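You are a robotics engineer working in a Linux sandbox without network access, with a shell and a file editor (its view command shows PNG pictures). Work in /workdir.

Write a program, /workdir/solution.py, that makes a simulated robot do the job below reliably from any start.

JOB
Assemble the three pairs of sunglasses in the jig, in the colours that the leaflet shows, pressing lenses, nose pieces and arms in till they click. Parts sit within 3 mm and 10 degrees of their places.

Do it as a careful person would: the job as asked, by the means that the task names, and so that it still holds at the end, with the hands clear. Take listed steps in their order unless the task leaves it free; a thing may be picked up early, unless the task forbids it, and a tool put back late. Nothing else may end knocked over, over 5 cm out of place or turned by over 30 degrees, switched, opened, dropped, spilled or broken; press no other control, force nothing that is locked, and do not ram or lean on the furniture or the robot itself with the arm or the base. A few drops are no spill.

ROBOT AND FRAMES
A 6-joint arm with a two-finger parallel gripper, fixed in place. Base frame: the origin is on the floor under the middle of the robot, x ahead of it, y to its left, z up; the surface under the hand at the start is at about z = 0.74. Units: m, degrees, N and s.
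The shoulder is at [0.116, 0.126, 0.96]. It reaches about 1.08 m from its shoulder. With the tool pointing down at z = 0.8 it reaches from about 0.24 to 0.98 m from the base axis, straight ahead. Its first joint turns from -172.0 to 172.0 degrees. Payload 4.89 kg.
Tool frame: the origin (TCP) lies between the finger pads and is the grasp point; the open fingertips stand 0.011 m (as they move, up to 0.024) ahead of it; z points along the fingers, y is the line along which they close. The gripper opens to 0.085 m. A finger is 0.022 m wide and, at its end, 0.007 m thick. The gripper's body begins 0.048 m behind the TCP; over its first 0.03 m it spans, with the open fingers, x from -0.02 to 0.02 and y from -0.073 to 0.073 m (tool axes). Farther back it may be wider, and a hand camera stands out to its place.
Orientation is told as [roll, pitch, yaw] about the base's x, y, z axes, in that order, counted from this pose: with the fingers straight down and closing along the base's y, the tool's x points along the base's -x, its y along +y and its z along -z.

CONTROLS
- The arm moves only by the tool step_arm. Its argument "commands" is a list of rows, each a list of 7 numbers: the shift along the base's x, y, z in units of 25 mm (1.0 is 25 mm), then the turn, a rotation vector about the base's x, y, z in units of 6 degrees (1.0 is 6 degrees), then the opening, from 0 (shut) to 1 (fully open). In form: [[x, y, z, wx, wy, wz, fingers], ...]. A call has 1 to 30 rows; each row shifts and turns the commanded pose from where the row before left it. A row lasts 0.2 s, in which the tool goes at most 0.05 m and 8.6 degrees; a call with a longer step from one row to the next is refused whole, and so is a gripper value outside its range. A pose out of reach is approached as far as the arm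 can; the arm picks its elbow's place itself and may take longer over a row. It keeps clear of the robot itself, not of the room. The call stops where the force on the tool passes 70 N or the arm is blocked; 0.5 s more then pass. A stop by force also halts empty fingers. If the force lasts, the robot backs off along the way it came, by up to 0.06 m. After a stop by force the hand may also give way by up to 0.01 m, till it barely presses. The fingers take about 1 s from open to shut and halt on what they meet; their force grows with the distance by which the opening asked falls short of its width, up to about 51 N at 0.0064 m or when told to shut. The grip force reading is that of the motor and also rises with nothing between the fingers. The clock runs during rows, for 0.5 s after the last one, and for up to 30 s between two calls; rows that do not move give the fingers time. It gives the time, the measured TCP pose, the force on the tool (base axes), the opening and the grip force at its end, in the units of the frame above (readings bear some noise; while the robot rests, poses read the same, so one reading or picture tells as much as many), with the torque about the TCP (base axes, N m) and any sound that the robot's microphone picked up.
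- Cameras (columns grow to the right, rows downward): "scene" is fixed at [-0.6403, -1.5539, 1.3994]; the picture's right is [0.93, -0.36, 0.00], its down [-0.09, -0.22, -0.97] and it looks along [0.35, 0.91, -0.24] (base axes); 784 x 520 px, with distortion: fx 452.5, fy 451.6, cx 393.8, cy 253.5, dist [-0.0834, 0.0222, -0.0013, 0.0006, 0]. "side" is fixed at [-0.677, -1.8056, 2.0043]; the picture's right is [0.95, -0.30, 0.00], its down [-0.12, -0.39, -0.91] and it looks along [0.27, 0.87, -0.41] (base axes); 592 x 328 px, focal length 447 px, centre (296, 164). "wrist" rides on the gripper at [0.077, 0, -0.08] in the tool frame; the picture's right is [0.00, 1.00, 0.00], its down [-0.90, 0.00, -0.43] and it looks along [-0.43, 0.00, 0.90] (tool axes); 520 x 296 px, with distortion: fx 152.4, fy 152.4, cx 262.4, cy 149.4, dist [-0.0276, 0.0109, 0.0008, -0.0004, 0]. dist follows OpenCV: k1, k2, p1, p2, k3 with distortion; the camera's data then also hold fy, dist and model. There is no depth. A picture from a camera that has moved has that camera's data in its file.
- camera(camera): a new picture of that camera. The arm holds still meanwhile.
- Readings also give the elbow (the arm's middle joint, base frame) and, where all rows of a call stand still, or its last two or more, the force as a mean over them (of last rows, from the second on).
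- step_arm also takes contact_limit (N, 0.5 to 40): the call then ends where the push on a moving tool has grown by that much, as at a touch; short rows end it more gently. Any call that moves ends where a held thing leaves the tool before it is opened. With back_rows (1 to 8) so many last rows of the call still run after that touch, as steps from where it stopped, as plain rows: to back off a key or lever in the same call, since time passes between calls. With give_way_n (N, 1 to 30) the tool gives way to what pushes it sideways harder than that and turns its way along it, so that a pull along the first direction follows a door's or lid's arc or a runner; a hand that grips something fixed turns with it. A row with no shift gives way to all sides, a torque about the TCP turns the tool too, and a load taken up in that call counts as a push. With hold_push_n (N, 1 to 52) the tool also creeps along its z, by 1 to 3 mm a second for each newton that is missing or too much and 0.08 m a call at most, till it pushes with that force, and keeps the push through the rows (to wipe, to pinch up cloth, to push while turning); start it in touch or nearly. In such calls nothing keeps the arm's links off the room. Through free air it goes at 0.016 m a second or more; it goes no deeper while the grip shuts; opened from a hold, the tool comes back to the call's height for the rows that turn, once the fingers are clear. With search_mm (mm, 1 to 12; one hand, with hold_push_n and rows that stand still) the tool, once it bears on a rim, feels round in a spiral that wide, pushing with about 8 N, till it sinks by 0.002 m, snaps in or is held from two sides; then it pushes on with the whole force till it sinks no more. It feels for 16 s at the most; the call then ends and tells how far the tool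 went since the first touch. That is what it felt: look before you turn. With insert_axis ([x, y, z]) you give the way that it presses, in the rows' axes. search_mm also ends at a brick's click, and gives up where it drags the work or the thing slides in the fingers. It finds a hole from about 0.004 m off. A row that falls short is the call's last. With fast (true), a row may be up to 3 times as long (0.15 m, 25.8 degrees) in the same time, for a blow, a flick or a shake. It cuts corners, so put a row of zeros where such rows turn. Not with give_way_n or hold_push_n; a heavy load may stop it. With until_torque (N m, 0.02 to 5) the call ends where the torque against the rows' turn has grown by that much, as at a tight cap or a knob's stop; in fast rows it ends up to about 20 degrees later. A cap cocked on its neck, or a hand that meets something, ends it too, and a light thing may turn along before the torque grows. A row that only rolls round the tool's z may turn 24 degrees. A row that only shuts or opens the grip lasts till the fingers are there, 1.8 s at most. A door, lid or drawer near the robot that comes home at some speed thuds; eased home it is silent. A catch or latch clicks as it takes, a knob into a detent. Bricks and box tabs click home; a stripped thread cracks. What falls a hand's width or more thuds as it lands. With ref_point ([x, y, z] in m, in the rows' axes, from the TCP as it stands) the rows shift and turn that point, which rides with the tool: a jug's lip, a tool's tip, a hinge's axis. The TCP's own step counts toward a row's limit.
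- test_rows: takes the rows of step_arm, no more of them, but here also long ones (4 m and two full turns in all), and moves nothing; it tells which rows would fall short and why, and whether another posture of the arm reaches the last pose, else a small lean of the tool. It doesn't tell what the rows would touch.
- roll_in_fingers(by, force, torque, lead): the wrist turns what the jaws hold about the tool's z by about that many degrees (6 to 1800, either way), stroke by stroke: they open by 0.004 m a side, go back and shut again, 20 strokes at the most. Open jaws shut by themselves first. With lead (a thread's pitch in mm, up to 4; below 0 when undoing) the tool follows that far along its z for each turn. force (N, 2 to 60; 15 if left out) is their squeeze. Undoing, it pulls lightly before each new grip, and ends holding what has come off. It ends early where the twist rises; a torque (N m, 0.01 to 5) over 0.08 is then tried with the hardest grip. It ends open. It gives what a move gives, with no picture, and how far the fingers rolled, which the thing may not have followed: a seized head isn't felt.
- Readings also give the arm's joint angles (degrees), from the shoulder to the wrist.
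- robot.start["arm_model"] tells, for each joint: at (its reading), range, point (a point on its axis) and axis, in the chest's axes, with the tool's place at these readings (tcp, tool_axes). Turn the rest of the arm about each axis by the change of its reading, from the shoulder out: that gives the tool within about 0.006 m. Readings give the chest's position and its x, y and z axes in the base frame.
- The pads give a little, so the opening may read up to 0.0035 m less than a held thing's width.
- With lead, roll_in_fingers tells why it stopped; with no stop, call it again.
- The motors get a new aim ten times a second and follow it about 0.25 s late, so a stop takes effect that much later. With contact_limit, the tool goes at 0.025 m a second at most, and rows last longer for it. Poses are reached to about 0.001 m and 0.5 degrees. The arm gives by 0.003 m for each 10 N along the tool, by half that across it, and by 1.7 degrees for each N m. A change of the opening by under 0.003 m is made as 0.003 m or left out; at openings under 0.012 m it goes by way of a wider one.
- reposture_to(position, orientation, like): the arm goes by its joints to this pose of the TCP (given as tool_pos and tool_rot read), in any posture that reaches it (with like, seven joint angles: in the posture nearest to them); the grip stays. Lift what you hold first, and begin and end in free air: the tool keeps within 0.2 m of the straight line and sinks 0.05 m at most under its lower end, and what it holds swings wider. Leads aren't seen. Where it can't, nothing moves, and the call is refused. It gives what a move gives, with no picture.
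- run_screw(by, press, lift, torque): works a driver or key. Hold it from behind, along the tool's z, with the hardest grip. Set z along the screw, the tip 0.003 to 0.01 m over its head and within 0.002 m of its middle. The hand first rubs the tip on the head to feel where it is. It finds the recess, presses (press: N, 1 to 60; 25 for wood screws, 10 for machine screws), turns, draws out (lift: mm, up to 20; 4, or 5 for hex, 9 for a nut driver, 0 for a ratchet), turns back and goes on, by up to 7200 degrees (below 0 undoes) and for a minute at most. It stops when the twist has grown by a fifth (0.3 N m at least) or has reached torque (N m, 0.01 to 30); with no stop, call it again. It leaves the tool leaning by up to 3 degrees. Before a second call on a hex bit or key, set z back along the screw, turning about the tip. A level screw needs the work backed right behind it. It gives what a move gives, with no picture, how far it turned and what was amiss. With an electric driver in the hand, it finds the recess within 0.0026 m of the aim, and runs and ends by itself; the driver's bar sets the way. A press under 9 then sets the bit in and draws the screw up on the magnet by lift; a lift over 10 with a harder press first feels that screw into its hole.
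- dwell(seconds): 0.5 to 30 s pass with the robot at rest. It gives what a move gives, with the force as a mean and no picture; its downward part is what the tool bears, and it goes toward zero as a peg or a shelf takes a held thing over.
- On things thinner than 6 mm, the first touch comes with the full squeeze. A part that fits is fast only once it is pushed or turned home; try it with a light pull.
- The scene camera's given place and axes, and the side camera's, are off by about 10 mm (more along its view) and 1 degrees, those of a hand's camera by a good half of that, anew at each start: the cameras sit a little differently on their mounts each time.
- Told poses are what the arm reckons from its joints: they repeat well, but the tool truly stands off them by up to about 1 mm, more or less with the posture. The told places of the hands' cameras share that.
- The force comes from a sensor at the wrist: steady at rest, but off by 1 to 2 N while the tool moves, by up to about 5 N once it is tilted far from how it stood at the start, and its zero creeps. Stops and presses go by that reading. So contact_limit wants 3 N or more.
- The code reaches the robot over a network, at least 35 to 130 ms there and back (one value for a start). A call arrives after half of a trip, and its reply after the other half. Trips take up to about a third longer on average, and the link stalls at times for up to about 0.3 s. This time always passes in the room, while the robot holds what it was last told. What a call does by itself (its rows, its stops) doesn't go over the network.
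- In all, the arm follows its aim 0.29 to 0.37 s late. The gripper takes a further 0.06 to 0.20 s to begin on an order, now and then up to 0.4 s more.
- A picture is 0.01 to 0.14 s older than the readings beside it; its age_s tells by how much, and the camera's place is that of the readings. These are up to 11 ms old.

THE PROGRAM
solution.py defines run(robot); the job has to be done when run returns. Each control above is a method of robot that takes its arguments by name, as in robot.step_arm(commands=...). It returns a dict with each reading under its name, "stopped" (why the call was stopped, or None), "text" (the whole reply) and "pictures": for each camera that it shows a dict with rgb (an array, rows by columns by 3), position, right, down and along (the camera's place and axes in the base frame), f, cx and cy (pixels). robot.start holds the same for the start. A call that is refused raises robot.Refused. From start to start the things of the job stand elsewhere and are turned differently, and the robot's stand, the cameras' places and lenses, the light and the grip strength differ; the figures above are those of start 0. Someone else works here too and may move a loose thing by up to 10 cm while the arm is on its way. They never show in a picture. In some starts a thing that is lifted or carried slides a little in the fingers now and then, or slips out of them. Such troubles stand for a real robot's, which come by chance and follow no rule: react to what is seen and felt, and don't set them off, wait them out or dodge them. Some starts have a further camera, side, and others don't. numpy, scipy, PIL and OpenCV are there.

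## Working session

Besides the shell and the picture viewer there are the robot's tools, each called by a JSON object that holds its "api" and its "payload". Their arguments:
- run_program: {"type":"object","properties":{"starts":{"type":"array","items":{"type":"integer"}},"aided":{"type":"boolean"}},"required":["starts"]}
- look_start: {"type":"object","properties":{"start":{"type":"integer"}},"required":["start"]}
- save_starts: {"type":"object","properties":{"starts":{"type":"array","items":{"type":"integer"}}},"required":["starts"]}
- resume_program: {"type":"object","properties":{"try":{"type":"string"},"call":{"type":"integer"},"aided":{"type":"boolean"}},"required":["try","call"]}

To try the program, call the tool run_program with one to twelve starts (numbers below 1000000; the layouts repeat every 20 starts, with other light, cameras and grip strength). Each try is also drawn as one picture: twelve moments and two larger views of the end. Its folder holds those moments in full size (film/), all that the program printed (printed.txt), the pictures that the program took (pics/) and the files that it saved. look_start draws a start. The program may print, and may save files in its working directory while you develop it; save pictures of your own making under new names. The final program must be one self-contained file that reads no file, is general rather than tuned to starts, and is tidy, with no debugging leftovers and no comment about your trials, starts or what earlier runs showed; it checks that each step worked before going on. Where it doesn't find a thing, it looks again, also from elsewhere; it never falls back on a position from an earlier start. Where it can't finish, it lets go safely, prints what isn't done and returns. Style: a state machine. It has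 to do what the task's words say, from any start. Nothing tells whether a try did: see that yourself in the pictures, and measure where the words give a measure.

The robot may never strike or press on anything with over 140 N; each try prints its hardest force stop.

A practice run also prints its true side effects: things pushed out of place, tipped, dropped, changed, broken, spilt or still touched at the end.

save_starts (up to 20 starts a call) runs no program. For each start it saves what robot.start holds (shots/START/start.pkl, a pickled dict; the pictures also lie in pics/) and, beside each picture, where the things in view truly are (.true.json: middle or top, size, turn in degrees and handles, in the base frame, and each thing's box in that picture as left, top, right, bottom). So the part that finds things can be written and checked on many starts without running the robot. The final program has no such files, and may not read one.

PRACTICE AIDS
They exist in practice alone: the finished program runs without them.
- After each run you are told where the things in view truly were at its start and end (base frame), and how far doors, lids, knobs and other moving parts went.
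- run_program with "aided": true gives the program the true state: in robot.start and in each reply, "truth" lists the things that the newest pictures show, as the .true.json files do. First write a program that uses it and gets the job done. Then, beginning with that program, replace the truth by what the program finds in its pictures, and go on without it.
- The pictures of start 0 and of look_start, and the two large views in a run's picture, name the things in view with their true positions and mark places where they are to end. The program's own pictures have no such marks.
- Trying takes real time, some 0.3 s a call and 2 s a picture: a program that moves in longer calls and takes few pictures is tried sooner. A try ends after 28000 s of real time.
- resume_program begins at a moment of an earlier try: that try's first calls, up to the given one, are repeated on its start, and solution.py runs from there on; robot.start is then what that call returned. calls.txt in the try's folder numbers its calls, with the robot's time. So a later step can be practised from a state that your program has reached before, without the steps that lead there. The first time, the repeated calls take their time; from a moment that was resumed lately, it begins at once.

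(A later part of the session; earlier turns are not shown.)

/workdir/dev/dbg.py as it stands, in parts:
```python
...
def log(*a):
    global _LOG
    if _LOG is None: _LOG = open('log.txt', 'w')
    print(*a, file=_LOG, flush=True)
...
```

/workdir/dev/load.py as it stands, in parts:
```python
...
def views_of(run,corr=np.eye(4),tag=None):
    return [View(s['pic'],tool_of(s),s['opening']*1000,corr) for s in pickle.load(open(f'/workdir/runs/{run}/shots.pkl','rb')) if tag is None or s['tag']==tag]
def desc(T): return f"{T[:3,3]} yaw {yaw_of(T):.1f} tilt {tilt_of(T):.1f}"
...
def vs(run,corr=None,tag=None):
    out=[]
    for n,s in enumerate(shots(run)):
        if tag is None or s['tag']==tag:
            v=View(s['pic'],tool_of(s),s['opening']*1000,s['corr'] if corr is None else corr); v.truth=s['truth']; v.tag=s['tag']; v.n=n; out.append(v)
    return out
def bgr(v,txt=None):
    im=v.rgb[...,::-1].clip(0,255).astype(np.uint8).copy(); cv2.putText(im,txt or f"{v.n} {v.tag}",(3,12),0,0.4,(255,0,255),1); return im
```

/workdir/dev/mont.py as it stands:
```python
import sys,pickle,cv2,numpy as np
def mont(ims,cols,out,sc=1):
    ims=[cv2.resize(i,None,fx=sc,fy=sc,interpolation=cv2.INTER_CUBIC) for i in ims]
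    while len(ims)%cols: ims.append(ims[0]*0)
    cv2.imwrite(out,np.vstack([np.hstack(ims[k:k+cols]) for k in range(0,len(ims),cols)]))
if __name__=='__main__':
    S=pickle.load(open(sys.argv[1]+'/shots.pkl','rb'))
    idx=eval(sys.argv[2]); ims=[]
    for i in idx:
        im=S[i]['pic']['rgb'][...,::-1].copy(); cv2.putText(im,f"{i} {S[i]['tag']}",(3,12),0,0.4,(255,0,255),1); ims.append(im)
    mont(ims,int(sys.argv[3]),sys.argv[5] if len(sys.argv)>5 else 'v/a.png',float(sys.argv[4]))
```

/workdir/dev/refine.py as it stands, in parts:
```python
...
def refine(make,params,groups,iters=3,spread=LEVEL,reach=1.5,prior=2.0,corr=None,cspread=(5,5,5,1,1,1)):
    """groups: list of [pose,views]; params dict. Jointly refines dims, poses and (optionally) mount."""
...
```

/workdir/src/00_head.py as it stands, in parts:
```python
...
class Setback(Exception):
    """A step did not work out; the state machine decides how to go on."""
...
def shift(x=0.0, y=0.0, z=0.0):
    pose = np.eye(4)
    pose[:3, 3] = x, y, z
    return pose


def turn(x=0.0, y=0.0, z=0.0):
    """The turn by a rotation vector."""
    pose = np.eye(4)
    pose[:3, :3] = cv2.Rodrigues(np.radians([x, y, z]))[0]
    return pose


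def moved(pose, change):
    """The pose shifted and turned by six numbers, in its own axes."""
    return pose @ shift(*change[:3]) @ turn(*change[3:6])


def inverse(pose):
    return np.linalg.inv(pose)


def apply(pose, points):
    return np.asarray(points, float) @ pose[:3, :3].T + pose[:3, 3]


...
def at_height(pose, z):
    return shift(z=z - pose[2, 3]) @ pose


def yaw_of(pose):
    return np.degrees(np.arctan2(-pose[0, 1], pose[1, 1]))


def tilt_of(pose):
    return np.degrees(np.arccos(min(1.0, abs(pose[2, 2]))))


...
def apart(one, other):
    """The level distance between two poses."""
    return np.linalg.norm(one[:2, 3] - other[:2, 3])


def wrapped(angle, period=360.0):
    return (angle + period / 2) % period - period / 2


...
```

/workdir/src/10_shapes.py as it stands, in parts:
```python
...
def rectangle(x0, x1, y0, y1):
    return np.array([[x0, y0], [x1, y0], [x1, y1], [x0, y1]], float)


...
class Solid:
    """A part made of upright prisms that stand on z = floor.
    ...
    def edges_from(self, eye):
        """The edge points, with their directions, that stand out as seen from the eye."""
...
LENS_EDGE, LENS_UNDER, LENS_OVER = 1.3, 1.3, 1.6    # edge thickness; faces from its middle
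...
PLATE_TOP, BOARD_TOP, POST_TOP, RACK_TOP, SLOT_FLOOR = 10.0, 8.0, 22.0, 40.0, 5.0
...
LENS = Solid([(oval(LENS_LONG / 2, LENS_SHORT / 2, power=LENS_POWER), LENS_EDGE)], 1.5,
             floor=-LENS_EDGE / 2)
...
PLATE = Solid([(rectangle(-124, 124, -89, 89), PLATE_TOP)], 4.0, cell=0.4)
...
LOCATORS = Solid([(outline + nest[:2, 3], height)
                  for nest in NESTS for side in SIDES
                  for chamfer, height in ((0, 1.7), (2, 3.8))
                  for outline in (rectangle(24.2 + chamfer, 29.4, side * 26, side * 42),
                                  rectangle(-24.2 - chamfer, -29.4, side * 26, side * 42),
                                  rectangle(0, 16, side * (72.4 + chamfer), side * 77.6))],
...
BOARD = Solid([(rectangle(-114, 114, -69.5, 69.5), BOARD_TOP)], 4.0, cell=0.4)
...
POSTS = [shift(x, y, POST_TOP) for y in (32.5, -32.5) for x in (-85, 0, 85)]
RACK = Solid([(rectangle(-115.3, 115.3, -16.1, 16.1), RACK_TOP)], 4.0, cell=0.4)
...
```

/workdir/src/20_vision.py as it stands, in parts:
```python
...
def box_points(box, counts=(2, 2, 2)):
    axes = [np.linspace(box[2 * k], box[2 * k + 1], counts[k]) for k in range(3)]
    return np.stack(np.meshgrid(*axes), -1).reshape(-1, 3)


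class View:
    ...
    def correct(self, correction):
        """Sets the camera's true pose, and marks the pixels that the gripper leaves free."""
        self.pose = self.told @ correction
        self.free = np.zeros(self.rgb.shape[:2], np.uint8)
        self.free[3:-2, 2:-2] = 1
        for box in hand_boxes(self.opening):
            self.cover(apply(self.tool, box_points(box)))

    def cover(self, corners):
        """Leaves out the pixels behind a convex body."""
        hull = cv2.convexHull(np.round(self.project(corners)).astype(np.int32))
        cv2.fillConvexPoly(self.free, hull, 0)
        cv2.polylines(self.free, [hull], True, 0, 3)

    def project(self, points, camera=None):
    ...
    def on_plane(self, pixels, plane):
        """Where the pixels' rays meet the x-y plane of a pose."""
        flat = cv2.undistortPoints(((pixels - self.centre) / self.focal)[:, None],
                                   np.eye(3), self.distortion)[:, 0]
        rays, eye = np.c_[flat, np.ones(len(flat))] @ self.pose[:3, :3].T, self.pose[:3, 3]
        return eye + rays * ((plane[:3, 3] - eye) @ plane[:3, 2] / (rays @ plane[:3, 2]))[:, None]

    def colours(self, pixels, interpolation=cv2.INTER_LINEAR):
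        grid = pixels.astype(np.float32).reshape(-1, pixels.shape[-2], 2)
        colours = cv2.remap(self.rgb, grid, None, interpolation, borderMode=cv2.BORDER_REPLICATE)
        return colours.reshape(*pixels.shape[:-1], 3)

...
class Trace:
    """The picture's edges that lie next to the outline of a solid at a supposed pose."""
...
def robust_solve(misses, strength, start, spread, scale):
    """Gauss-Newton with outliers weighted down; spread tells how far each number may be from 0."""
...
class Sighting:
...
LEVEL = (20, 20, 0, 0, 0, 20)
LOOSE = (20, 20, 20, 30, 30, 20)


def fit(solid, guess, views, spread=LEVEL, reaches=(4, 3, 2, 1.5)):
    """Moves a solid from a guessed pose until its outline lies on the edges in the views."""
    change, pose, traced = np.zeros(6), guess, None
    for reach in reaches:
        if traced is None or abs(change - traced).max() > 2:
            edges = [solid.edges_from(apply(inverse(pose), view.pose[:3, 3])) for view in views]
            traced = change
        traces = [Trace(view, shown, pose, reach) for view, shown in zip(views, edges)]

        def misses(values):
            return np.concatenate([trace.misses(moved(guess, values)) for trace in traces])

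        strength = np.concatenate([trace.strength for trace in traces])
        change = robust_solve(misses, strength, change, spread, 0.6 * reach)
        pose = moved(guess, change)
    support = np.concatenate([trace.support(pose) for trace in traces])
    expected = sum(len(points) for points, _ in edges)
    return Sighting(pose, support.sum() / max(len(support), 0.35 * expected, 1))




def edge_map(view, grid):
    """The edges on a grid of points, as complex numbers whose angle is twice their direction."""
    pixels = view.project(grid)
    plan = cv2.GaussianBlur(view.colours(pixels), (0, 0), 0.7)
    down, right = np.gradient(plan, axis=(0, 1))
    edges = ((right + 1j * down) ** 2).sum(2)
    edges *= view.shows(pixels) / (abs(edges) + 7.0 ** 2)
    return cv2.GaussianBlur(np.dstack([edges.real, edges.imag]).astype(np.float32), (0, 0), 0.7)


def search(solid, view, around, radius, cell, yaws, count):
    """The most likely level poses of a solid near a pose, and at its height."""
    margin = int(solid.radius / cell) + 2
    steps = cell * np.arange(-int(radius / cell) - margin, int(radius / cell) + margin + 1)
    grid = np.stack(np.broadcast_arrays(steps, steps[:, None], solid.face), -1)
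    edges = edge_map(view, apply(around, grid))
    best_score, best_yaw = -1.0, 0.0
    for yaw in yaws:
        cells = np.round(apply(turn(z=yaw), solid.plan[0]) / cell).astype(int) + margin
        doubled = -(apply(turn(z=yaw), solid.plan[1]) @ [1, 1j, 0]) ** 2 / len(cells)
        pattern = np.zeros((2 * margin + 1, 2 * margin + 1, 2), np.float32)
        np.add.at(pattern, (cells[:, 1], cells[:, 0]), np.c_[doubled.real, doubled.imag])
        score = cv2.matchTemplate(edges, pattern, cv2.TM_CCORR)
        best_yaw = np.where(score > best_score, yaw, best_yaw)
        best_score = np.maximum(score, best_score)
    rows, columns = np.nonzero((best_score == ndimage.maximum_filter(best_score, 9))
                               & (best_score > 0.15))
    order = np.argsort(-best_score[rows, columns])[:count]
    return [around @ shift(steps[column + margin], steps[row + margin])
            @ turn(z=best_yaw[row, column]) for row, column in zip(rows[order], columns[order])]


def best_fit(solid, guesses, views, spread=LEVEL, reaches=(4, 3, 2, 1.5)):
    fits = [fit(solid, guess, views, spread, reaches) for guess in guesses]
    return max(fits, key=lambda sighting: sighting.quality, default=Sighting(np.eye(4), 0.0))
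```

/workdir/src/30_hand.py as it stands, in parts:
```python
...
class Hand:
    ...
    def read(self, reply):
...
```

```bash
cd /workdir && cat > src/25_fixtures.py <<'E'
# ---------------------------------------------------------------- the jig and the camera's mount

AFLOAT = (20, 20, 20, 0, 0, 20)


def fixture_guesses(solid, view, table):
    below = at_height(shift(*view.tool[:3, 3]) @ shift(x=80), table)
    return search(solid, view, below, 280, 4.0, range(-90, 90, 3), 3)


def sight_jig(view, table):
    plates = [fit(PLATE, guess, [view], AFLOAT).pose for guess in fixture_guesses(PLATE, view, table)]
    return best_fit(LOCATORS, [plate @ turn(z=yaw) for plate in plates for yaw in (0, 180)],
                    [view], AFLOAT, (2, 1.5))


def calibrate(views, jig):
    """Finds the camera's true place on the hand, and the jig's, whose height has been felt."""
    sightings = [best_fit(LOCATORS, [guess for z in (-8, 0, 8) for guess in
                                     search(LOCATORS, view, shift(z=z) @ jig, 30, 2.0, [0], 1)],
                          [view], AFLOAT) for view in views]
    shown = [(view, seen.pose) for view, seen in zip(views, sightings) if seen.quality > 0.4]
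    if len(shown) < len(views) - 1:
        raise Setback("the jig doesn't show clearly")
    values = np.zeros(12)
    for scale in (50, 50, 1, 0.8):
        traces = [Trace(view, LOCATORS.edges_from(apply(inverse(pose), view.pose[:3, 3])), pose, 1.5)
                  for view, pose in shown]

        def misses(numbers):
            return np.concatenate([
                trace.misses(moved(jig, numbers[6:]), moved(trace.view.told, numbers[:6]))
                for trace in traces])

        values = robust_solve(misses, np.concatenate([trace.strength for trace in traces]),
                              values, (20, 20, 20, 3, 3, 3) + LEVEL, scale)
        correction, found = moved(np.eye(4), values[:6]), moved(jig, values[6:])
        if scale <= 1:
            shown = [(view.correct(correction), found) for view in views]
    if fit(LOCATORS, found, views, LEVEL, (1.5,)).quality < 0.5:
        raise Setback("the pictures of the jig don't agree")
    return correction, found
E
python - <<'E'
s=open('/workdir/src/20_vision.py').read()
s=s.replace('''            self.cover(apply(self.tool, box_points(box)))
''','''            self.cover(apply(self.tool, box_points(box)))
        return self
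''')
open('/workdir/src/20_vision.py','w').write(s)
E
cat >> dev/load.py <<'E'
def R(s): return f'01[123]_start{s}'
def things(V):
    T={}
    for v in V:
        for t in v.truth or []: T[t['name'],tuple(t['centre'])]=dict(t,c=np.array(t['centre'])*1000)
    return list(T.values())
E
cat > dev/t.py <<'E'
from load import *
C={}
for s in range(20):
    V=vs(R(s)); L=open(glob.glob(f'runs/{R(s)}/log.txt')[0]).read().split('\n')
    J=np.array(L[0][3:-1].split(),float); tz=float(L[1].split(']')[0].split()[-1])
    t=time.time()
    ss=[sight_jig(v,740) for v in V[:3]]; b=max(ss,key=lambda x:x.quality)
    jig=at_height(b.pose,tz-23.9-10)
    try: corr,jig=calibrate(V[4:11],jig)
    except Setback as e: print(s,e,[x.quality for x in ss],desc(b.pose)); continue
    for v in V: v.correct(corr)
    q=fit(LOCATORS,jig,V[4:11],LEVEL,(1.5,)).quality
    o=[]
    for S in (BOARD,RACK):
        f=best_fit(S,[g for v in V[:3] for g in fixture_guesses(S,v,jig[2,3])],V[:2]); o.append(f)
    print(s,np.array([x.quality for x in ss]),jig[:3,3]-J+[0,0,10],round(yaw_of(jig),1),corr[:3,3].round(1),round(q,2),[((f.pose[:2,3]-J[:2]).round(1).tolist(),round(float(f.quality),2)) for f in o],round(time.time()-t,1))
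    C[s]=(corr,jig)
pickle.dump(C,open('dev/cal.pkl','wb'))
E
python dev/t.py
```

```text
0 [0.85 0.87 0.29] [0.31 0.27 0.  ] -0.0 [-1.3 -5.8 10.6] 0.91 [([-3.0, -234.5], 0.75), ([-4.3, -378.4], 0.77)] 3.7
1 [0.93 0.85 0.22] [0.18 0.04 0.2 ] 0.1 [ 5.1 -8.  -3.9] 0.89 [([-1.4, -235.6], 0.77), ([-255.9, -180.9], 0.56)] 3.6
2 [0.83 0.84 0.19] [ 0.41 -0.18  0.1 ] -0.1 [-0.8 -0.8  3.9] 0.9 [([-2.7, -236.1], 0.8), ([-4.1, -380.3], 0.8)] 3.6
3 [0.81 0.84 0.2 ] [ 0.27 -0.01  0.3 ] 0.1 [ 1.9 -1.5 -0.7] 0.92 [([-4.6, -236.0], 0.9), ([-4.0, -381.0], 0.87)] 3.5
4 [0.79 0.83 0.28] [-0.32  0.25 -0.3 ] -0.1 [ -4.    0.7 -10.2] 0.91 [([-5.9, -235.4], 0.81), ([-6.2, -379.7], 0.83)] 3.6
5 [0.86 0.82 0.09] [ 0.04 -0.45  0.2 ] -0.1 [ 0.6 -1.6 -4.7] 0.91 [([-4.0, -236.5], 0.85), ([-4.9, -381.8], 0.86)] 3.6
6 [0.8  0.67 0.26] [-0.25  0.18  0.  ] -0.1 [-6.  -4.2  0. ] 0.86 [([-5.7, -234.7], 0.84), ([-5.5, -379.5], 0.8)] 3.6
7 [0.19 0.72 0.09] [-0.23 -0.07 -0.4 ] -0.1 [-4.4 -2.4 -5.2] 0.87 [([-4.7, -235.8], 0.81), ([-5.5, -380.5], 0.63)] 3.6
8 [0.33 0.84 0.25] [ 0.05 -0.14  0.2 ] -0.0 [ 2.6 -0.5  3.5] 0.92 [([-6.0, -235.9], 0.88), ([-5.3, -380.6], 0.79)] 3.7
9 [0.88 0.59 0.13] [-0.64 -1.18 -0.3 ] -0.2 [0.1 2.6 4.3] 0.9 [([-4.6, -237.1], 0.85), ([-28.2, -349.4], 0.51)] 3.6
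10 [0.78 0.77 0.17] [-0.25  0.58 -0.7 ] -0.1 [-3.8  1.   3. ] 0.86 [([-4.9, -235.6], 0.84), ([259.1, 169.1], 0.7)] 3.4
11 [0.85 0.83 0.17] [-0.34  0.54 -0.2 ] -0.1 [ 2.3  4.4 -4.1] 0.88 [([-5.7, -234.8], 0.87), ([-5.2, -379.4], 0.92)] 3.5
12 [0.86 0.8  0.22] [-0.11  0.31 -0.1 ] -0.0 [-0.1  0.3  2.7] 0.9 [([-3.7, -235.1], 0.81), ([-5.1, -379.5], 0.86)] 3.6
13 [0.78 0.71 0.09] [ 0.26 -0.36  0.1 ] 0.2 [-2.2  5.3  1.4] 0.85 [([-3.8, -236.5], 0.78), ([-2.2, -382.4], 0.76)] 3.6
14 [0.27 0.65 0.22] [ 0.55  1.03 -0.5 ] 0.4 [ 7.2  0.1 -4.9] 0.81 [([-2.1, -234.6], 0.74), ([-1.7, -380.0], 0.58)] 3.8
15 [0.35 0.77 0.19] [-0.86  0.58 -0.6 ] 0.3 [ 5.7 -5.9 -0.7] 0.9 [([233.3, -267.9], 0.68), ([-4.3, -379.1], 0.69)] 3.8
16 [0.73 0.81 0.15] [ 0.32 -0.6   0.2 ] -0.0 [-6.3  8.1  9.3] 0.9 [([-3.1, -236.6], 0.79), ([-4.2, -381.8], 0.86)] 3.7
17 [0.86 0.77 0.21] [ 0.24 -0.18  0.3 ] -0.1 [-4.6 -7.9 -8.1] 0.89 [([-3.5, -235.3], 0.79), ([216.9, 667.3], 0.64)] 3.7
18 [0.22 0.74 0.22] [0.41 0.06 0.1 ] 0.1 [-0.8 -5.6 -8.2] 0.87 [([-4.3, -235.4], 0.82), ([-3.8, -380.8], 0.67)] 3.8
19 [0.84 0.83 0.31] [ 0.08 -0.38  0.2 ] -0.1 [ -4.4   1.8 -11.7] 0.91 [([-1.9, -237.4], 0.87), ([-250.5, -497.5], 0.53)] 3.8
```

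```bash
cd /workdir && cat > dev/t.py <<'E'
from load import *
mont([bgr(vs(R(s))[11],str(s)) for s in range(20)],4,'v/a.png',0.85)
E
python dev/t.py
```

```text
(no output)
```

View /workdir/v/a.png

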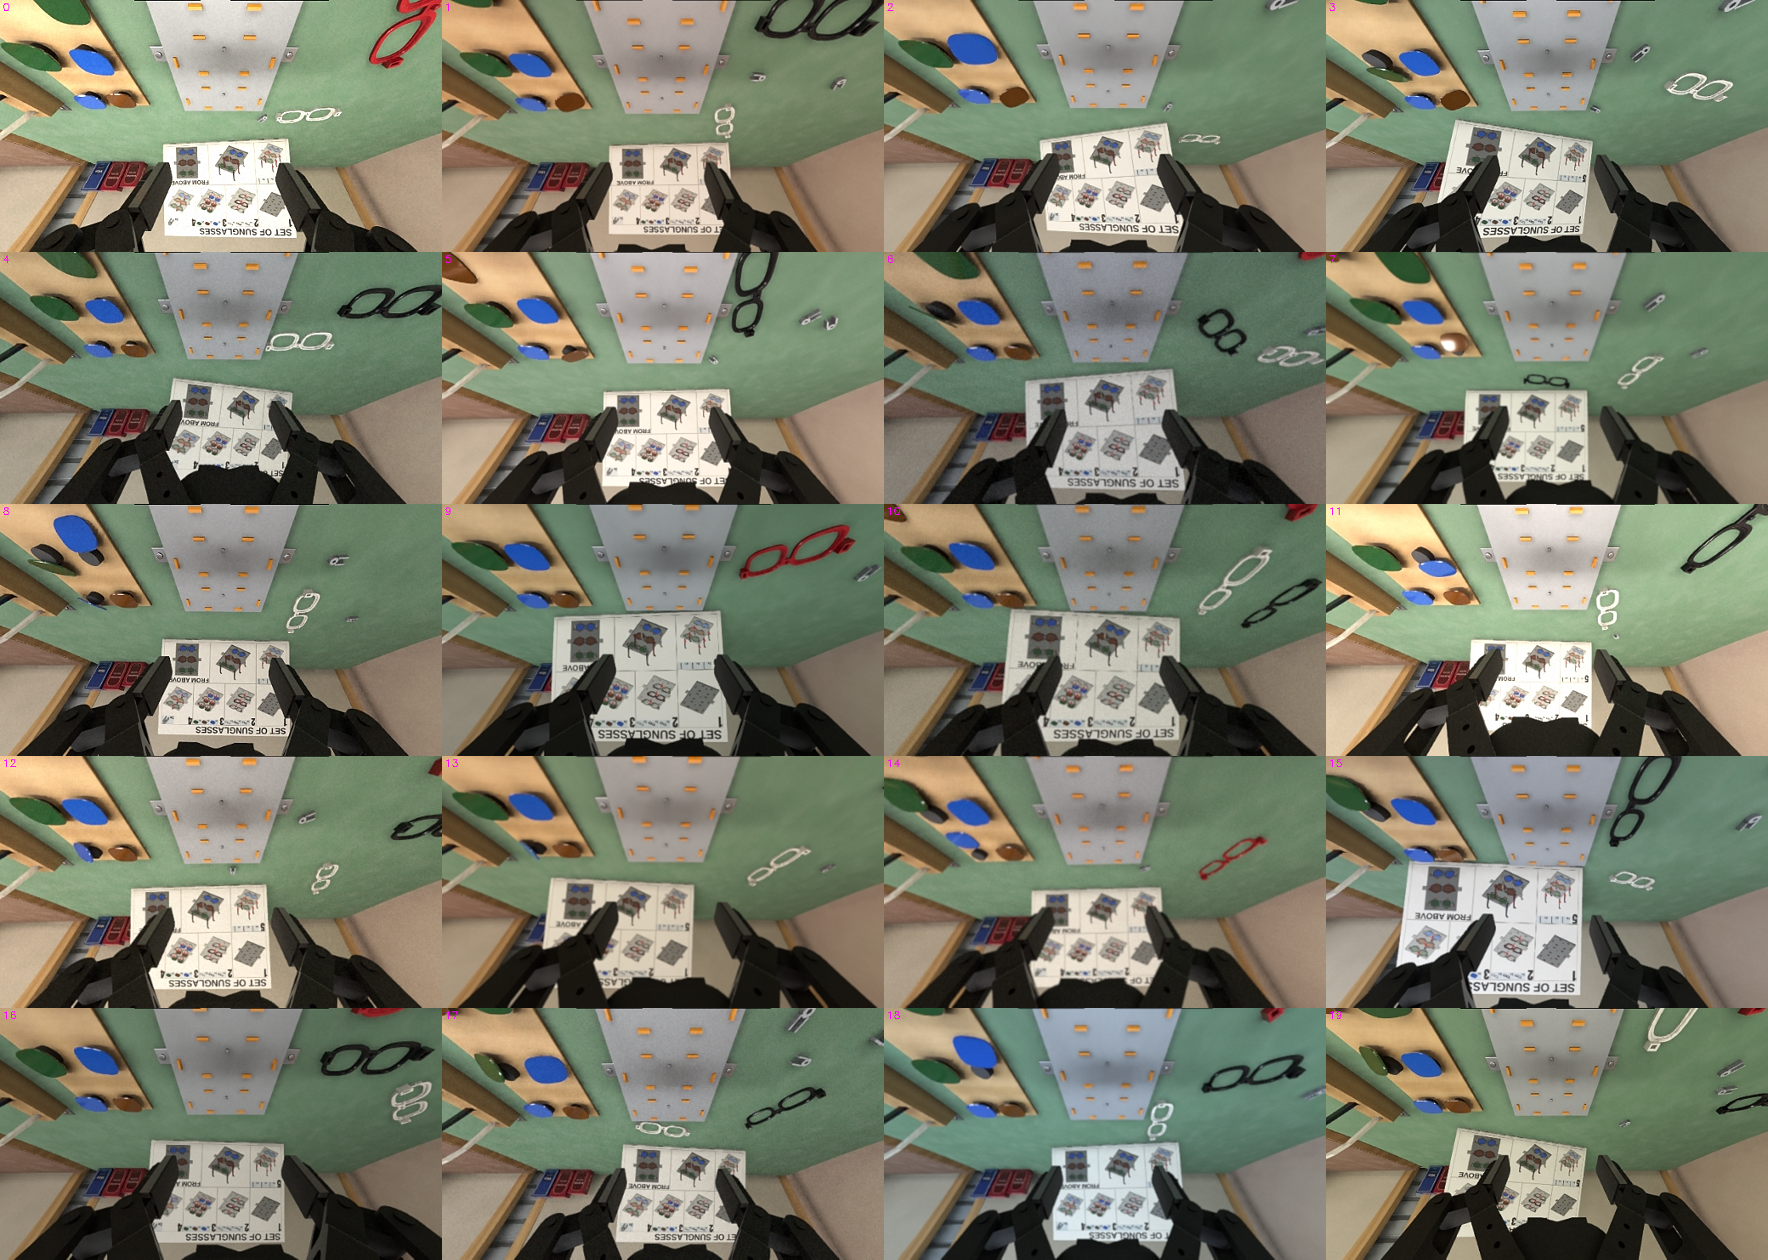

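```bash
cd /workdir && cat > dev/t.py <<'E'
from refine import *
C=pickle.load(open('dev/cal.pkl','rb'))
V=vs(R(0),C[0][0]); W=views_of('003_start0',C[0][0])
c=V[11].on_plane(np.array([[163,144],[288,139.]])/0.85,shift(z=742)); print(c)
d=c[1]-c[0]; yaw=np.degrees(np.arctan2(-d[0],d[1]))
P=shift(*c.mean(0))@turn(z=yaw)@turn(y=-55)
print(apply(inverse(P),V[11].on_plane(np.array([[166,235],[304,233.]])/0.85,P)))
def leaf(h=290,w=200,fine=False): return Solid([(rectangle(0,h,-w,w),0.5)],0.2 if fine else 5,floor=-0.5,cell=0.4,crisp_top=True)
G=[[P,[V[i] for i in (1,11,12,13)]+W[1:8]]]
p,_=refine(leaf,dict(h=290,w=np.linalg.norm(d)/2),G,spread=(30,30,30,20,20,20),reach=8,prior=20,iters=6)
p,_=refine(leaf,p,G,spread=LOOSE,reach=2,prior=20)
P=G[0][0]
def rect(v,P,x0,x1,y0,y1,res):
    X,Y=np.meshgrid(np.arange(x1,x0,-res),np.arange(y1,y0,-res),indexing='ij')
    return v.colours(v.project(apply(P,np.stack([X,Y,0*X],-1))),cv2.INTER_CUBIC)[...,::-1].clip(0,255).astype(np.uint8)
a=rect(W[5],P,-10,290,-225,225,0.5)
b=rect(W[2],P,0,120,-190,-70,0.2)
cv2.imwrite('v/a.png',np.hstack([a,b]))
E
python dev/t.py
```

```text
[[1013.93 -331.2   742.  ]
 [ 975.24   94.04  742.  ]]
[[ 326.55 -221.85    0.  ]
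 [ 314.11  253.36   -0.  ]]
{'h': 291.7, 'w': 212.92} med 0.389 ['[ 987.59 -123.25  745.73] yaw 6.3 tilt 53.7']
{'h': 292.6, 'w': 212.39} med 0.264 ['[ 987.54 -122.75  745.73] yaw 6.4 tilt 54.0']
```

View /workdir/v/a.png

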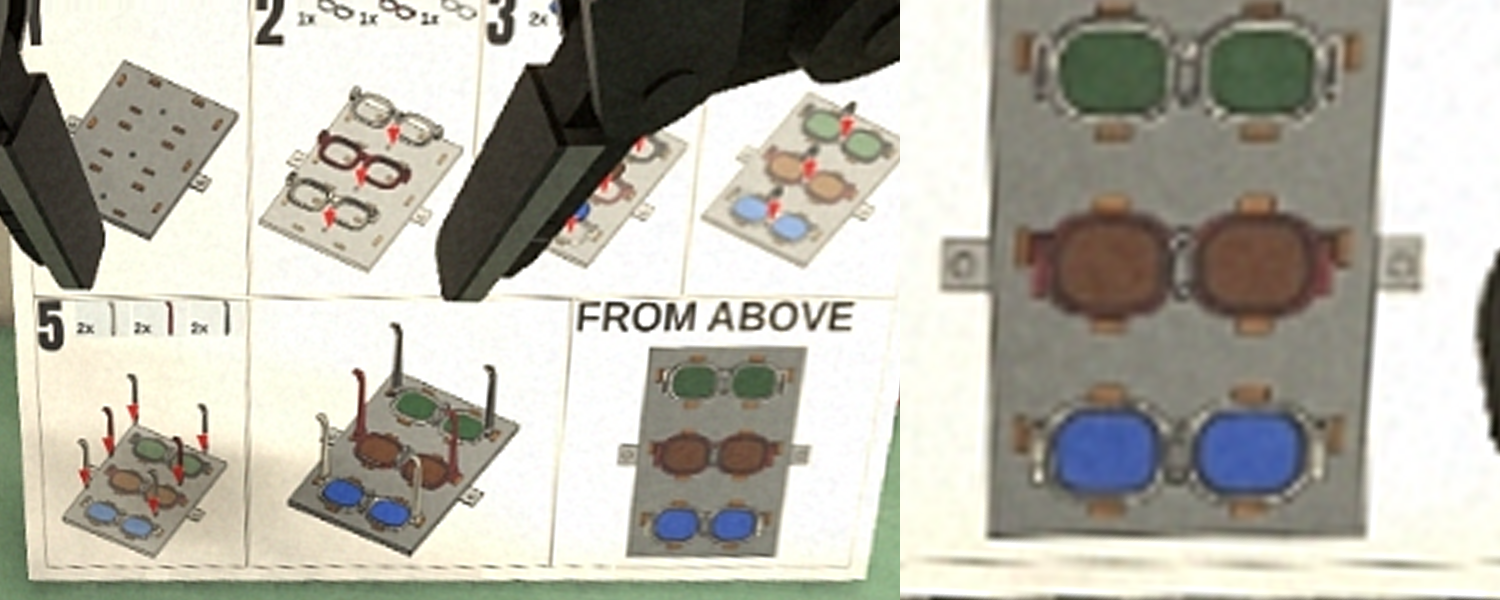

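```bash
cd /workdir && sed -i 's/turn(y=-55)/turn(y=-70)/; s/a=rect(W\[5\],P,-10,290/a=rect(V[13],P,-5,295/' dev/t.py && python dev/t.py
```

```text
[[1013.93 -331.2   742.  ]
 [ 975.24   94.04  742.  ]]
[[ 274.3  -180.45   -0.  ]
 [ 265.49  218.74   -0.  ]]
{'h': 292.97, 'w': 208.41} med 0.301 ['[ 987.38 -121.18  745.63] yaw 6.4 tilt 67.6']
{'h': 293.93, 'w': 208.15} med 0.226 ['[ 987.34 -120.98  745.64] yaw 6.3 tilt 67.5']
```

View /workdir/v/a.png

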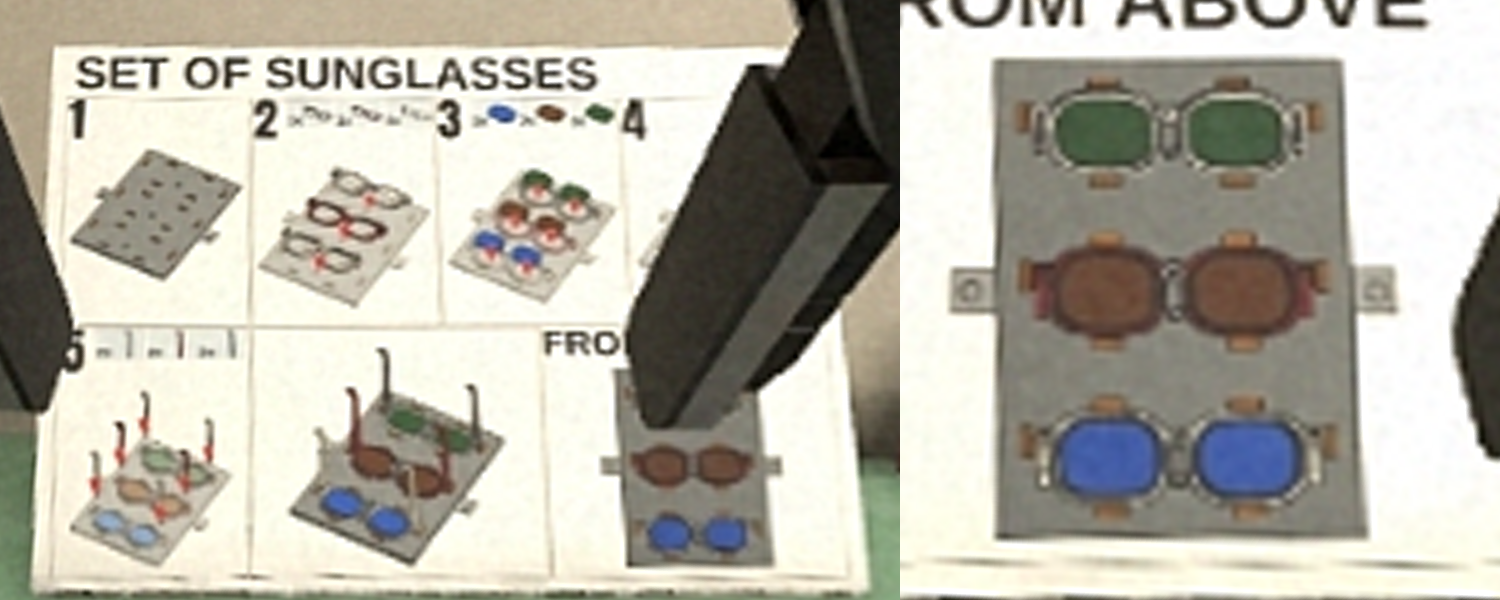

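```bash
cd /workdir && sed -i 's/turn(y=-70)/turn(y=-62)/' dev/t.py && cat >> dev/t.py <<'E'
def plan(a=51,b=37,fine=False): return Solid([(rectangle(-a,a,-b,b),0.2)],0.2 if fine else 2,floor=-0.2,cell=0.2,crisp_top=True)
G=[[P@shift(61,-132),W[1:8]]]
refine(plan,dict(a=51,b=37),G,spread=LOOSE,reach=3,iters=5); print(desc(inverse(P)@G[0][0]))
E
python dev/t.py
```

```text
[[1013.93 -331.2   742.  ]
 [ 975.24   94.04  742.  ]]
[[ 297.33 -200.72   -0.  ]
 [ 286.9   235.74    0.  ]]
{'h': 293.9, 'w': 210.14} med 0.198 ['[ 987.64 -121.76  745.5 ] yaw 6.5 tilt 60.1']
{'h': 293.95, 'w': 210.14} med 0.179 ['[ 987.64 -121.76  745.49] yaw 6.5 tilt 60.1']
{'a': 52.07, 'b': 33.35} med 0.228 ['[1033.99 -247.55  800.41] yaw 6.9 tilt 60.4']
[  63.88 -130.02   -0.08] yaw 0.3 tilt 0.5
```

```bash
cd /workdir && python - <<'E'
s=open('src/20_vision.py').read()
i=s.index('def search(')
s=s[:i]+'''def search(solid, view, around, span, cell, yaws):
    """Likely poses of a solid in the x-y plane of a pose, up to span (x, y) away from it."""
    margin = int(solid.radius / cell) + 2
    xs, ys = (cell * np.arange(-(half // cell) - margin, half // cell + margin + 1) for half in span)
    grid = np.stack(np.broadcast_arrays(xs, ys[:, None], solid.face), -1)
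    edges = edge_map(view, apply(around, grid))
    best_score, best_yaw = -1.0, 0.0
    for yaw in yaws:
        cells = np.round(apply(turn(z=yaw), solid.plan[0]) / cell).astype(int) + margin
        doubled = -(apply(turn(z=yaw), solid.plan[1]) @ [1, 1j, 0]) ** 2 / len(cells)
        pattern = np.zeros((2 * margin + 1, 2 * margin + 1, 2), np.float32)
        np.add.at(pattern, (cells[:, 1], cells[:, 0]), np.c_[doubled.real, doubled.imag])
        score = cv2.matchTemplate(edges, pattern, cv2.TM_CCORR)
        best_yaw = np.where(score > best_score, yaw, best_yaw)
        best_score = np.maximum(score, best_score)
    peaks = (best_score == ndimage.maximum_filter(best_score, 9)) & (best_score > 0.15)
    return [Sighting(around @ shift(xs[column + margin], ys[row + margin])
                     @ turn(z=best_yaw[row, column]), best_score[row, column])
            for row, column in np.argwhere(peaks)]


def leading(sightings, count):
    """The poses of the best sightings."""
    return [seen.pose for seen in sorted(sightings, key=lambda seen: -seen.quality)[:count]]


'''+s[s.index('def best_fit'):]
open('src/20_vision.py','w').write(s)
s=open('src/25_fixtures.py').read()
a=s.index('def fixture_guesses'); b=s.index('def calibrate')
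s=s[:a]+'''def sight_jig(view, table):
    ahead = shift(view.tool[0, 3] + 80, view.tool[1, 3], table)
    plates = [fit(PLATE, guess, [view], AFLOAT).pose
              for guess in leading(search(PLATE, view, ahead, (280, 280), 4.0, range(-90, 90, 3)), 4)]
    return best_fit(LOCATORS, [plate @ turn(z=yaw) for plate in plates for yaw in (0, 180)],
                    [view], AFLOAT, (2, 1.5))


def sight_fixture(solid, views, jig):
    """The lens board or the rack; they stand in a row with the jig, to its right."""
    found = search(solid, views[-1], jig @ shift(y=-320), (70, 170), 3.0, range(-9, 10, 3))
    return best_fit(solid, leading(found, 4), views)


def sight_leaflet(views, jig):
    """The leaflet leans back on its stand, somewhere behind the jig."""
    found = [seen for x in range(120, 480, 14) for yaw in range(-20, 21, 5)
             for seen in search(LEAFLET, views[-1], jig @ shift(x) @ turn(z=yaw) @ ON_STAND,
                                (0, 240), 6.0, [0])]
    return best_fit(LEAFLET, leading(found, 5), views, (20, 20, 20, 10, 0.3, 0.3))


'''+s[b:]
s=s.replace('''    sightings = [best_fit(LOCATORS, [guess for z in (-8, 0, 8) for guess in
                                     search(LOCATORS, view, shift(z=z) @ jig, 30, 2.0, [0], 1)],
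                          [view], AFLOAT) for view in views]
''','''    sightings = []
    for view in views:
        found = [seen for z in (-8, 0, 8)
                 for seen in search(LOCATORS, view, shift(z=z) @ jig, (30, 30), 2.0, [0])]
        sightings.append(best_fit(LOCATORS, leading(found, 2), [view], AFLOAT))
''')
open('src/25_fixtures.py','w').write(s)
open('src/10_shapes.py','a').write('''
# The leaflet's origin is its middle; x runs up the page and y to the reader's left.
LEAFLET = Solid([(rectangle(-147, 147, -210, 210), 0.5)], 6.0, floor=-0.5, cell=0.5, crisp_top=True)
ON_STAND = shift(z=5.5) @ turn(y=-60) @ shift(x=147)
''')
E
cat > dev/t.py <<'E'
from load import *
C=pickle.load(open('dev/cal.pkl','rb')); ims=[]; F={}
def rect(v,P,x0,x1,y0,y1,res):
    X,Y=np.meshgrid(np.arange(x1,x0,-res),np.arange(y1,y0,-res),indexing='ij')
    return v.colours(v.project(apply(P,np.stack([X,Y,0*X],-1))),cv2.INTER_CUBIC)[...,::-1].clip(0,255).astype(np.uint8)
for s in range(20):
    corr,jig=C[s]; V=vs(R(s),corr); t=time.time()
    l=sight_leaflet([V[1],V[11]],jig); P=l.pose@inverse(ON_STAND)
    o=[sight_fixture(S,[V[1],V[0]],jig) for S in (BOARD,RACK)]
    print(s,desc(inverse(jig)@P),round(l.quality,2),[((inverse(jig)@f.pose)[:2,3].round().tolist(),round(float(f.quality),2)) for f in o],round(time.time()-t,1))
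    ims.append(rect(V[12],l.pose,-147,-17,-185,-75,0.4)); F[s]=(l.pose,o[0].pose,o[1].pose)
mont(ims,7,'v/a.png'); pickle.dump(F,open('dev/fix.pkl','wb'))
E
python dev/t.py
```

```text
0 [281.11  -1.15   0.08] yaw 6.2 tilt 0.1 0.87 [([-3.0, -235.0], 0.75), ([-4.0, -379.0], 0.78)] 1.1
1 [292.27  17.19  -0.44] yaw 2.3 tilt 0.7 0.98 [([-2.0, -236.0], 0.77), ([-4.0, -380.0], 0.81)] 1.1
2 [243.84 -36.62  -0.72] yaw 14.5 tilt 0.3 0.99 [([-3.0, -236.0], 0.8), ([-4.0, -380.0], 0.8)] 1.1
3 [223.04 -50.14  -0.12] yaw -17.8 tilt 0.5 0.99 [([-5.0, -236.0], 0.9), ([-5.0, -381.0], 0.87)] 1.1
4 [260.61  48.48  -2.03] yaw -11.6 tilt 0.7 0.9 [([-5.0, -236.0], 0.81), ([-5.0, -380.0], 0.83)] 1.0
5 [262.     3.66  -0.59] yaw 2.4 tilt 0.3 0.9 [([-4.0, -236.0], 0.85), ([-5.0, -381.0], 0.86)] 1.1
6 [181.84 -45.84  -0.22] yaw 7.4 tilt 0.1 0.99 [([-5.0, -235.0], 0.84), ([-5.0, -380.0], 0.8)] 1.1
7 [278.95 -86.22  -1.16] yaw -1.2 tilt 0.7 0.98 [([-4.0, -236.0], 0.81), ([-5.0, -380.0], 0.63)] 1.1
8 [266.79   9.41  -1.05] yaw -1.2 tilt 0.4 0.94 [([-6.0, -236.0], 0.87), ([-5.0, -380.0], 0.79)] 1.1
9 [139.07 -75.73  -0.26] yaw 2.9 tilt 0.3 0.98 [([-3.0, -236.0], 0.85), ([-5.0, -381.0], 0.85)] 1.1
10 [136.9  -24.39   0.2 ] yaw -4.4 tilt 0.1 0.95 [([-4.0, -236.0], 0.84), ([-5.0, -382.0], 0.82)] 1.0
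11 [285.19 -64.24   0.39] yaw -1.9 tilt 0.1 0.85 [([-5.0, -235.0], 0.87), ([-4.0, -380.0], 0.92)] 1.1
12 [230.33 -78.49  -0.56] yaw 2.1 tilt 0.2 0.99 [([-3.0, -235.0], 0.81), ([-5.0, -380.0], 0.86)] 1.1
13 [ 213.23 -121.04   -0.08] yaw -5.3 tilt 0.7 0.97 [([-5.0, -236.0], 0.77), ([-4.0, -382.0], 0.76)] 1.1
14 [246.16 -30.05  -0.06] yaw 0.0 tilt 0.9 0.97 [([-4.0, -236.0], 0.74), ([-5.0, -381.0], 0.58)] 1.1
15 [ 123.64 -123.29   -0.01] yaw -3.0 tilt 0.2 0.93 [([-7.0, -235.0], 0.79), ([-6.0, -380.0], 0.69)] 1.1
16 [251.18 -20.61  -0.08] yaw -2.9 tilt 0.0 0.94 [([-3.0, -236.0], 0.79), ([-4.0, -381.0], 0.86)] 1.1
17 [262.99  64.28  -0.17] yaw -5.9 tilt 0.2 0.94 [([-3.0, -235.0], 0.79), ([-5.0, -379.0], 0.79)] 1.1
18 [254.4   18.89   0.49] yaw 5.1 tilt 0.1 0.93 [([-5.0, -235.0], 0.82), ([-5.0, -381.0], 0.67)] 1.1
19 [235.51 -87.67  -0.92] yaw -8.0 tilt 5.9 0.74 [([-2.0, -237.0], 0.87), ([-4.0, -383.0], 0.78)] 1.0
```

View /workdir/v/a.png

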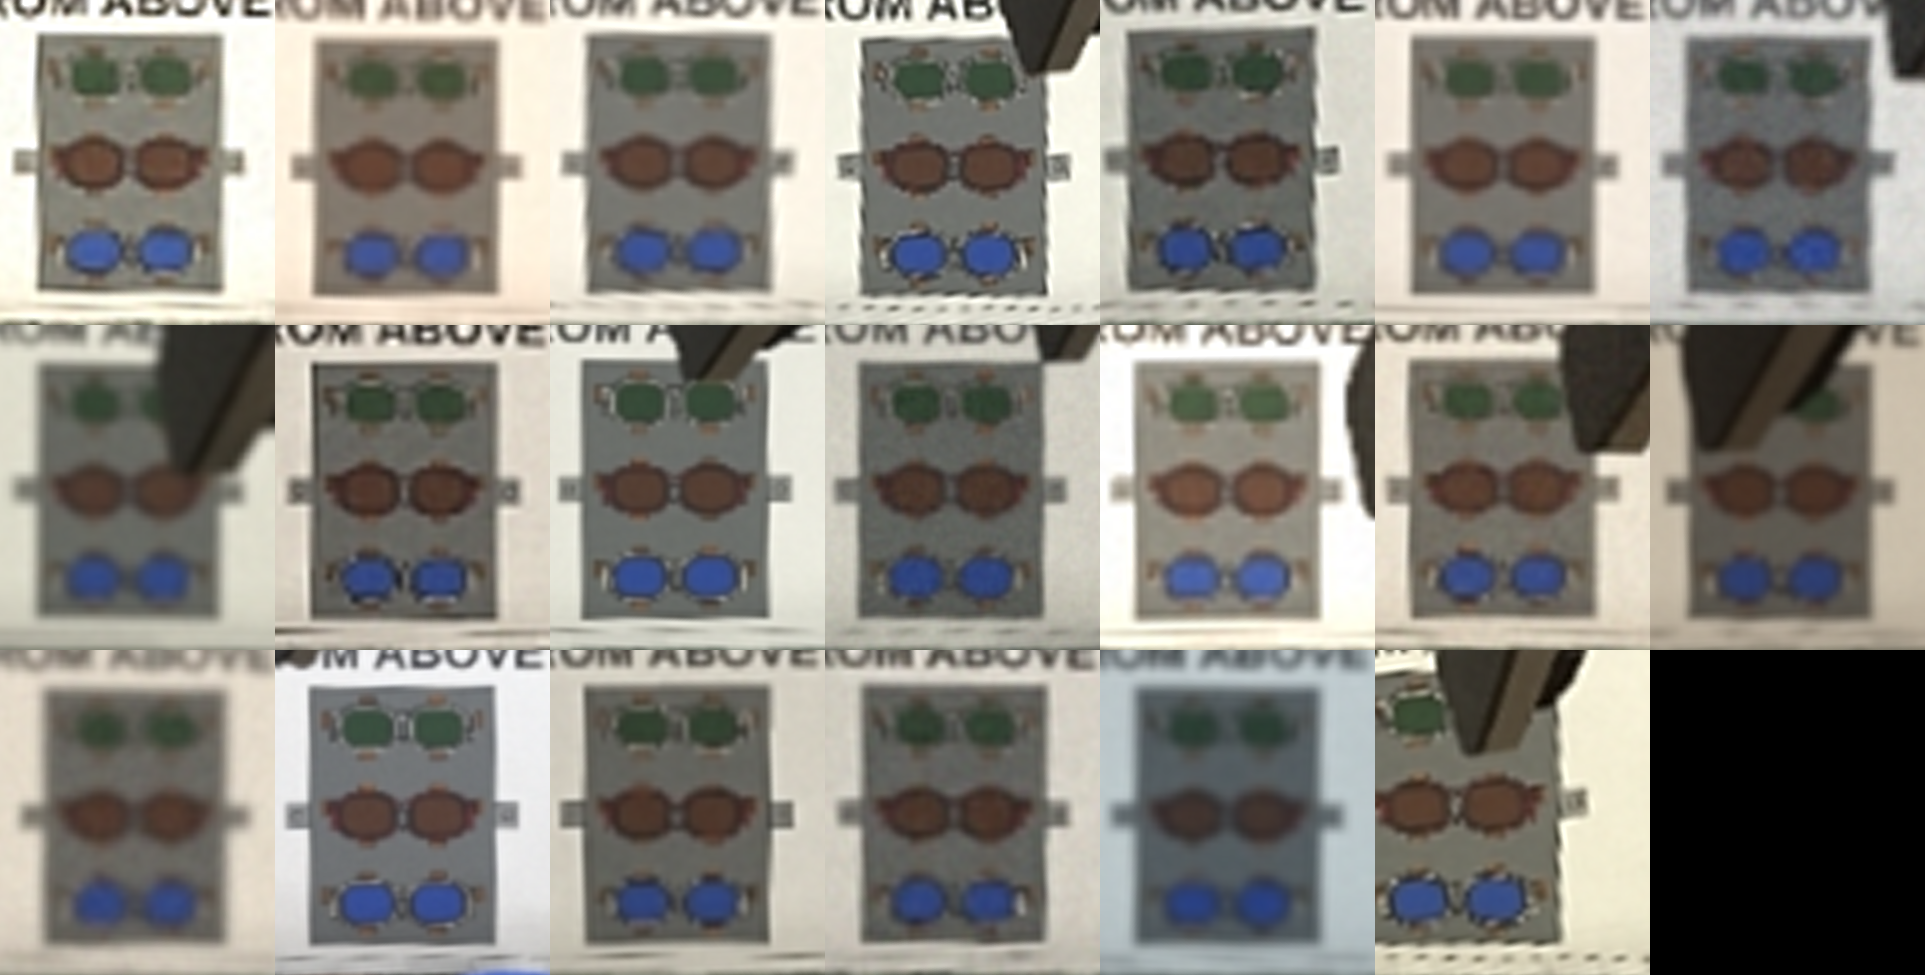

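```bash
cd /workdir && python - <<'E'
s=open('src/20_vision.py').read()
a=s.index('def fit('); b=s.index('def edge_map')
s=s[:a]+'''def fit(solid, guess, views, spread=LEVEL, reaches=(4, 3, 2, 1.5), axes=None):
    """Moves a solid from a guessed pose until its outline lies on the edges in the views.

    spread tells how far it may shift and turn in the given axes, by default those of the base.
    """
    axes = shift(*guess[:3, 3]) if axes is None else axes
    offset, change, pose, traced = inverse(axes) @ guess, np.zeros(6), guess, None
    for reach in reaches:
        if traced is None or abs(change - traced).max() > 2:
            edges = [solid.edges_from(apply(inverse(pose), view.pose[:3, 3])) for view in views]
            traced = change
        traces = [Trace(view, shown, pose, reach) for view, shown in zip(views, edges)]

        def misses(values):
            return np.concatenate([trace.misses(moved(axes, values) @ offset) for trace in traces])

        strength = np.concatenate([trace.strength for trace in traces])
        change = robust_solve(misses, strength, change, spread, 0.6 * reach)
        pose = moved(axes, change) @ offset
    support = np.concatenate([trace.support(pose) for trace in traces])
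    expected = sum(len(points) for points, _ in edges)
    return Sighting(pose, support.sum() / max(len(support), 0.35 * expected, 1))


'''+s[b:]
s=s.replace('''LOOSE = (20, 20, 20, 30, 30, 20)''','''AFLOAT = (20, 20, 20, 0, 0, 20)
LOOSE = (20, 20, 20, 30, 30, 20)''')
open('src/20_vision.py','w').write(s)
s=open('src/25_fixtures.py').read()
s=s.replace('AFLOAT = (20, 20, 20, 0, 0, 20)\n\n\n','').replace('range(-20, 21, 5)','range(-32, 33, 4)').replace(", views, (20, 20, 20, 10, 0.3, 0.3))",", views)")
open('src/25_fixtures.py','w').write(s)
E
cat > dev/t.py <<'E'
from load import *
C=pickle.load(open('dev/cal.pkl','rb')); F=pickle.load(open('dev/fix.pkl','rb'))
RESTS=[(shift(z=LENS_UNDER),(15,15)),(shift(z=BOARD_TOP-POST_TOP+LENS_UNDER),(44,30))]+[(turn(z=way)@shift(12)@turn(y=tilt)@shift(out,0,LENS_UNDER),(10,8)) for way in range(0,360,30) for tilt,out in ((34,3),(24,16))]
def lens_at(post,views):
    v=min(views,key=lambda v:apart(v.pose,post))
    found=[s for rest,span in RESTS for s in search(LENS,v,post@rest,span,1.5,range(0,180,10))]
    return best_fit(LENS,leading(found,8),views,LOOSE)
out=[];cols=[]
for s in range(20):
    corr,jig=C[s]; V=vs(R(s),corr); T=[t for t in things(V) if 'lens' in t['name']]; t0=time.time()
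    if s==19: l=sight_leaflet([V[1],V[11]],jig); print(desc(l.pose@inverse(ON_STAND)),l.quality); F[s]=(l.pose,)+F[s][1:]
    B=fit(BOARD,F[s][1],V[14:17]).pose; row=[]
    for k,p in enumerate(POSTS):
        f=lens_at(B@p,V[14:17]); t=min(T,key=lambda t:np.linalg.norm(t['c']-(B@p)[:3,3]))
        e=f.pose[:3,3]-t['c']; row.append(f"{f.quality:.2f}"+(f" [{e.round(1)} t{tilt_of(f.pose):.0f}/{t['tilt']} y{wrapped(yaw_of(f.pose)-t['yaw'],180):.0f}]" if abs(e).max()>1.5 or abs(tilt_of(f.pose)-t['tilt'])>3 else ''))
        out.append([*e,tilt_of(f.pose)-t['tilt']])
    print(s,*row,round(time.time()-t0,1))
print(np.median(out,0),np.std(out,0)); pickle.dump(F,open('dev/fix.pkl','wb'))
E
python dev/t.py
```

```text
0 0.97 0.96 0.94 0.91 0.95 0.96 3.1
1 0.91 0.93 0.90 0.84 0.95 0.96 3.1
2 0.88 0.91 0.90 0.95 0.96 0.94 3.1
3 0.93 0.93 0.91 0.94 0.94 0.96 3.0
4 0.95 0.95 0.94 0.94 0.98 0.97 3.1
5 0.89 0.94 0.88 0.98 0.97 0.95 3.1
6 0.89 0.93 0.88 0.92 0.76 0.91 3.1
7 0.93 0.94 0.82 0.90 0.95 0.92 3.2
8 0.90 0.91 0.94 0.88 0.96 0.88 3.0
9 0.88 0.93 0.92 0.93 0.97 0.96 3.2
10 0.87 0.93 0.88 0.92 0.93 0.93 3.1
11 0.89 0.96 0.93 0.95 0.97 0.96 3.0
12 0.92 0.95 0.93 0.93 0.96 0.94 3.0
13 0.86 0.89 0.86 0.78 0.94 0.87 3.1
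14 0.81 0.78 0.81 [[0.9 2.2 0.2] t2/0 y0] 0.86 0.79 [[ 1.1  1.6 -0.2] t24/23 y-4] 0.75 [[1.6 1.1 0.1] t3/0 y2] 3.1
15 0.87 0.81 0.80 [[-0.9  1.5  0.5] t3/0 y0] 0.90 0.83 0.82 3.1
16 0.90 0.94 0.94 0.92 0.95 0.95 3.1
17 0.88 0.94 0.96 0.96 0.92 0.96 3.1
18 0.87 0.88 0.89 0.92 0.94 0.86 3.2
[ 995.14 -140.02  740.2 ] yaw -17.4 tilt 0.0 0.739473725829127
19 0.95 0.94 0.95 0.96 [[ 0.4 -0.3  1.7] t0/0 y-1] 0.91 0.97 4.9
[-0.07 -0.04  0.14  0.88] [0.44 0.61 0.5  0.78]
```

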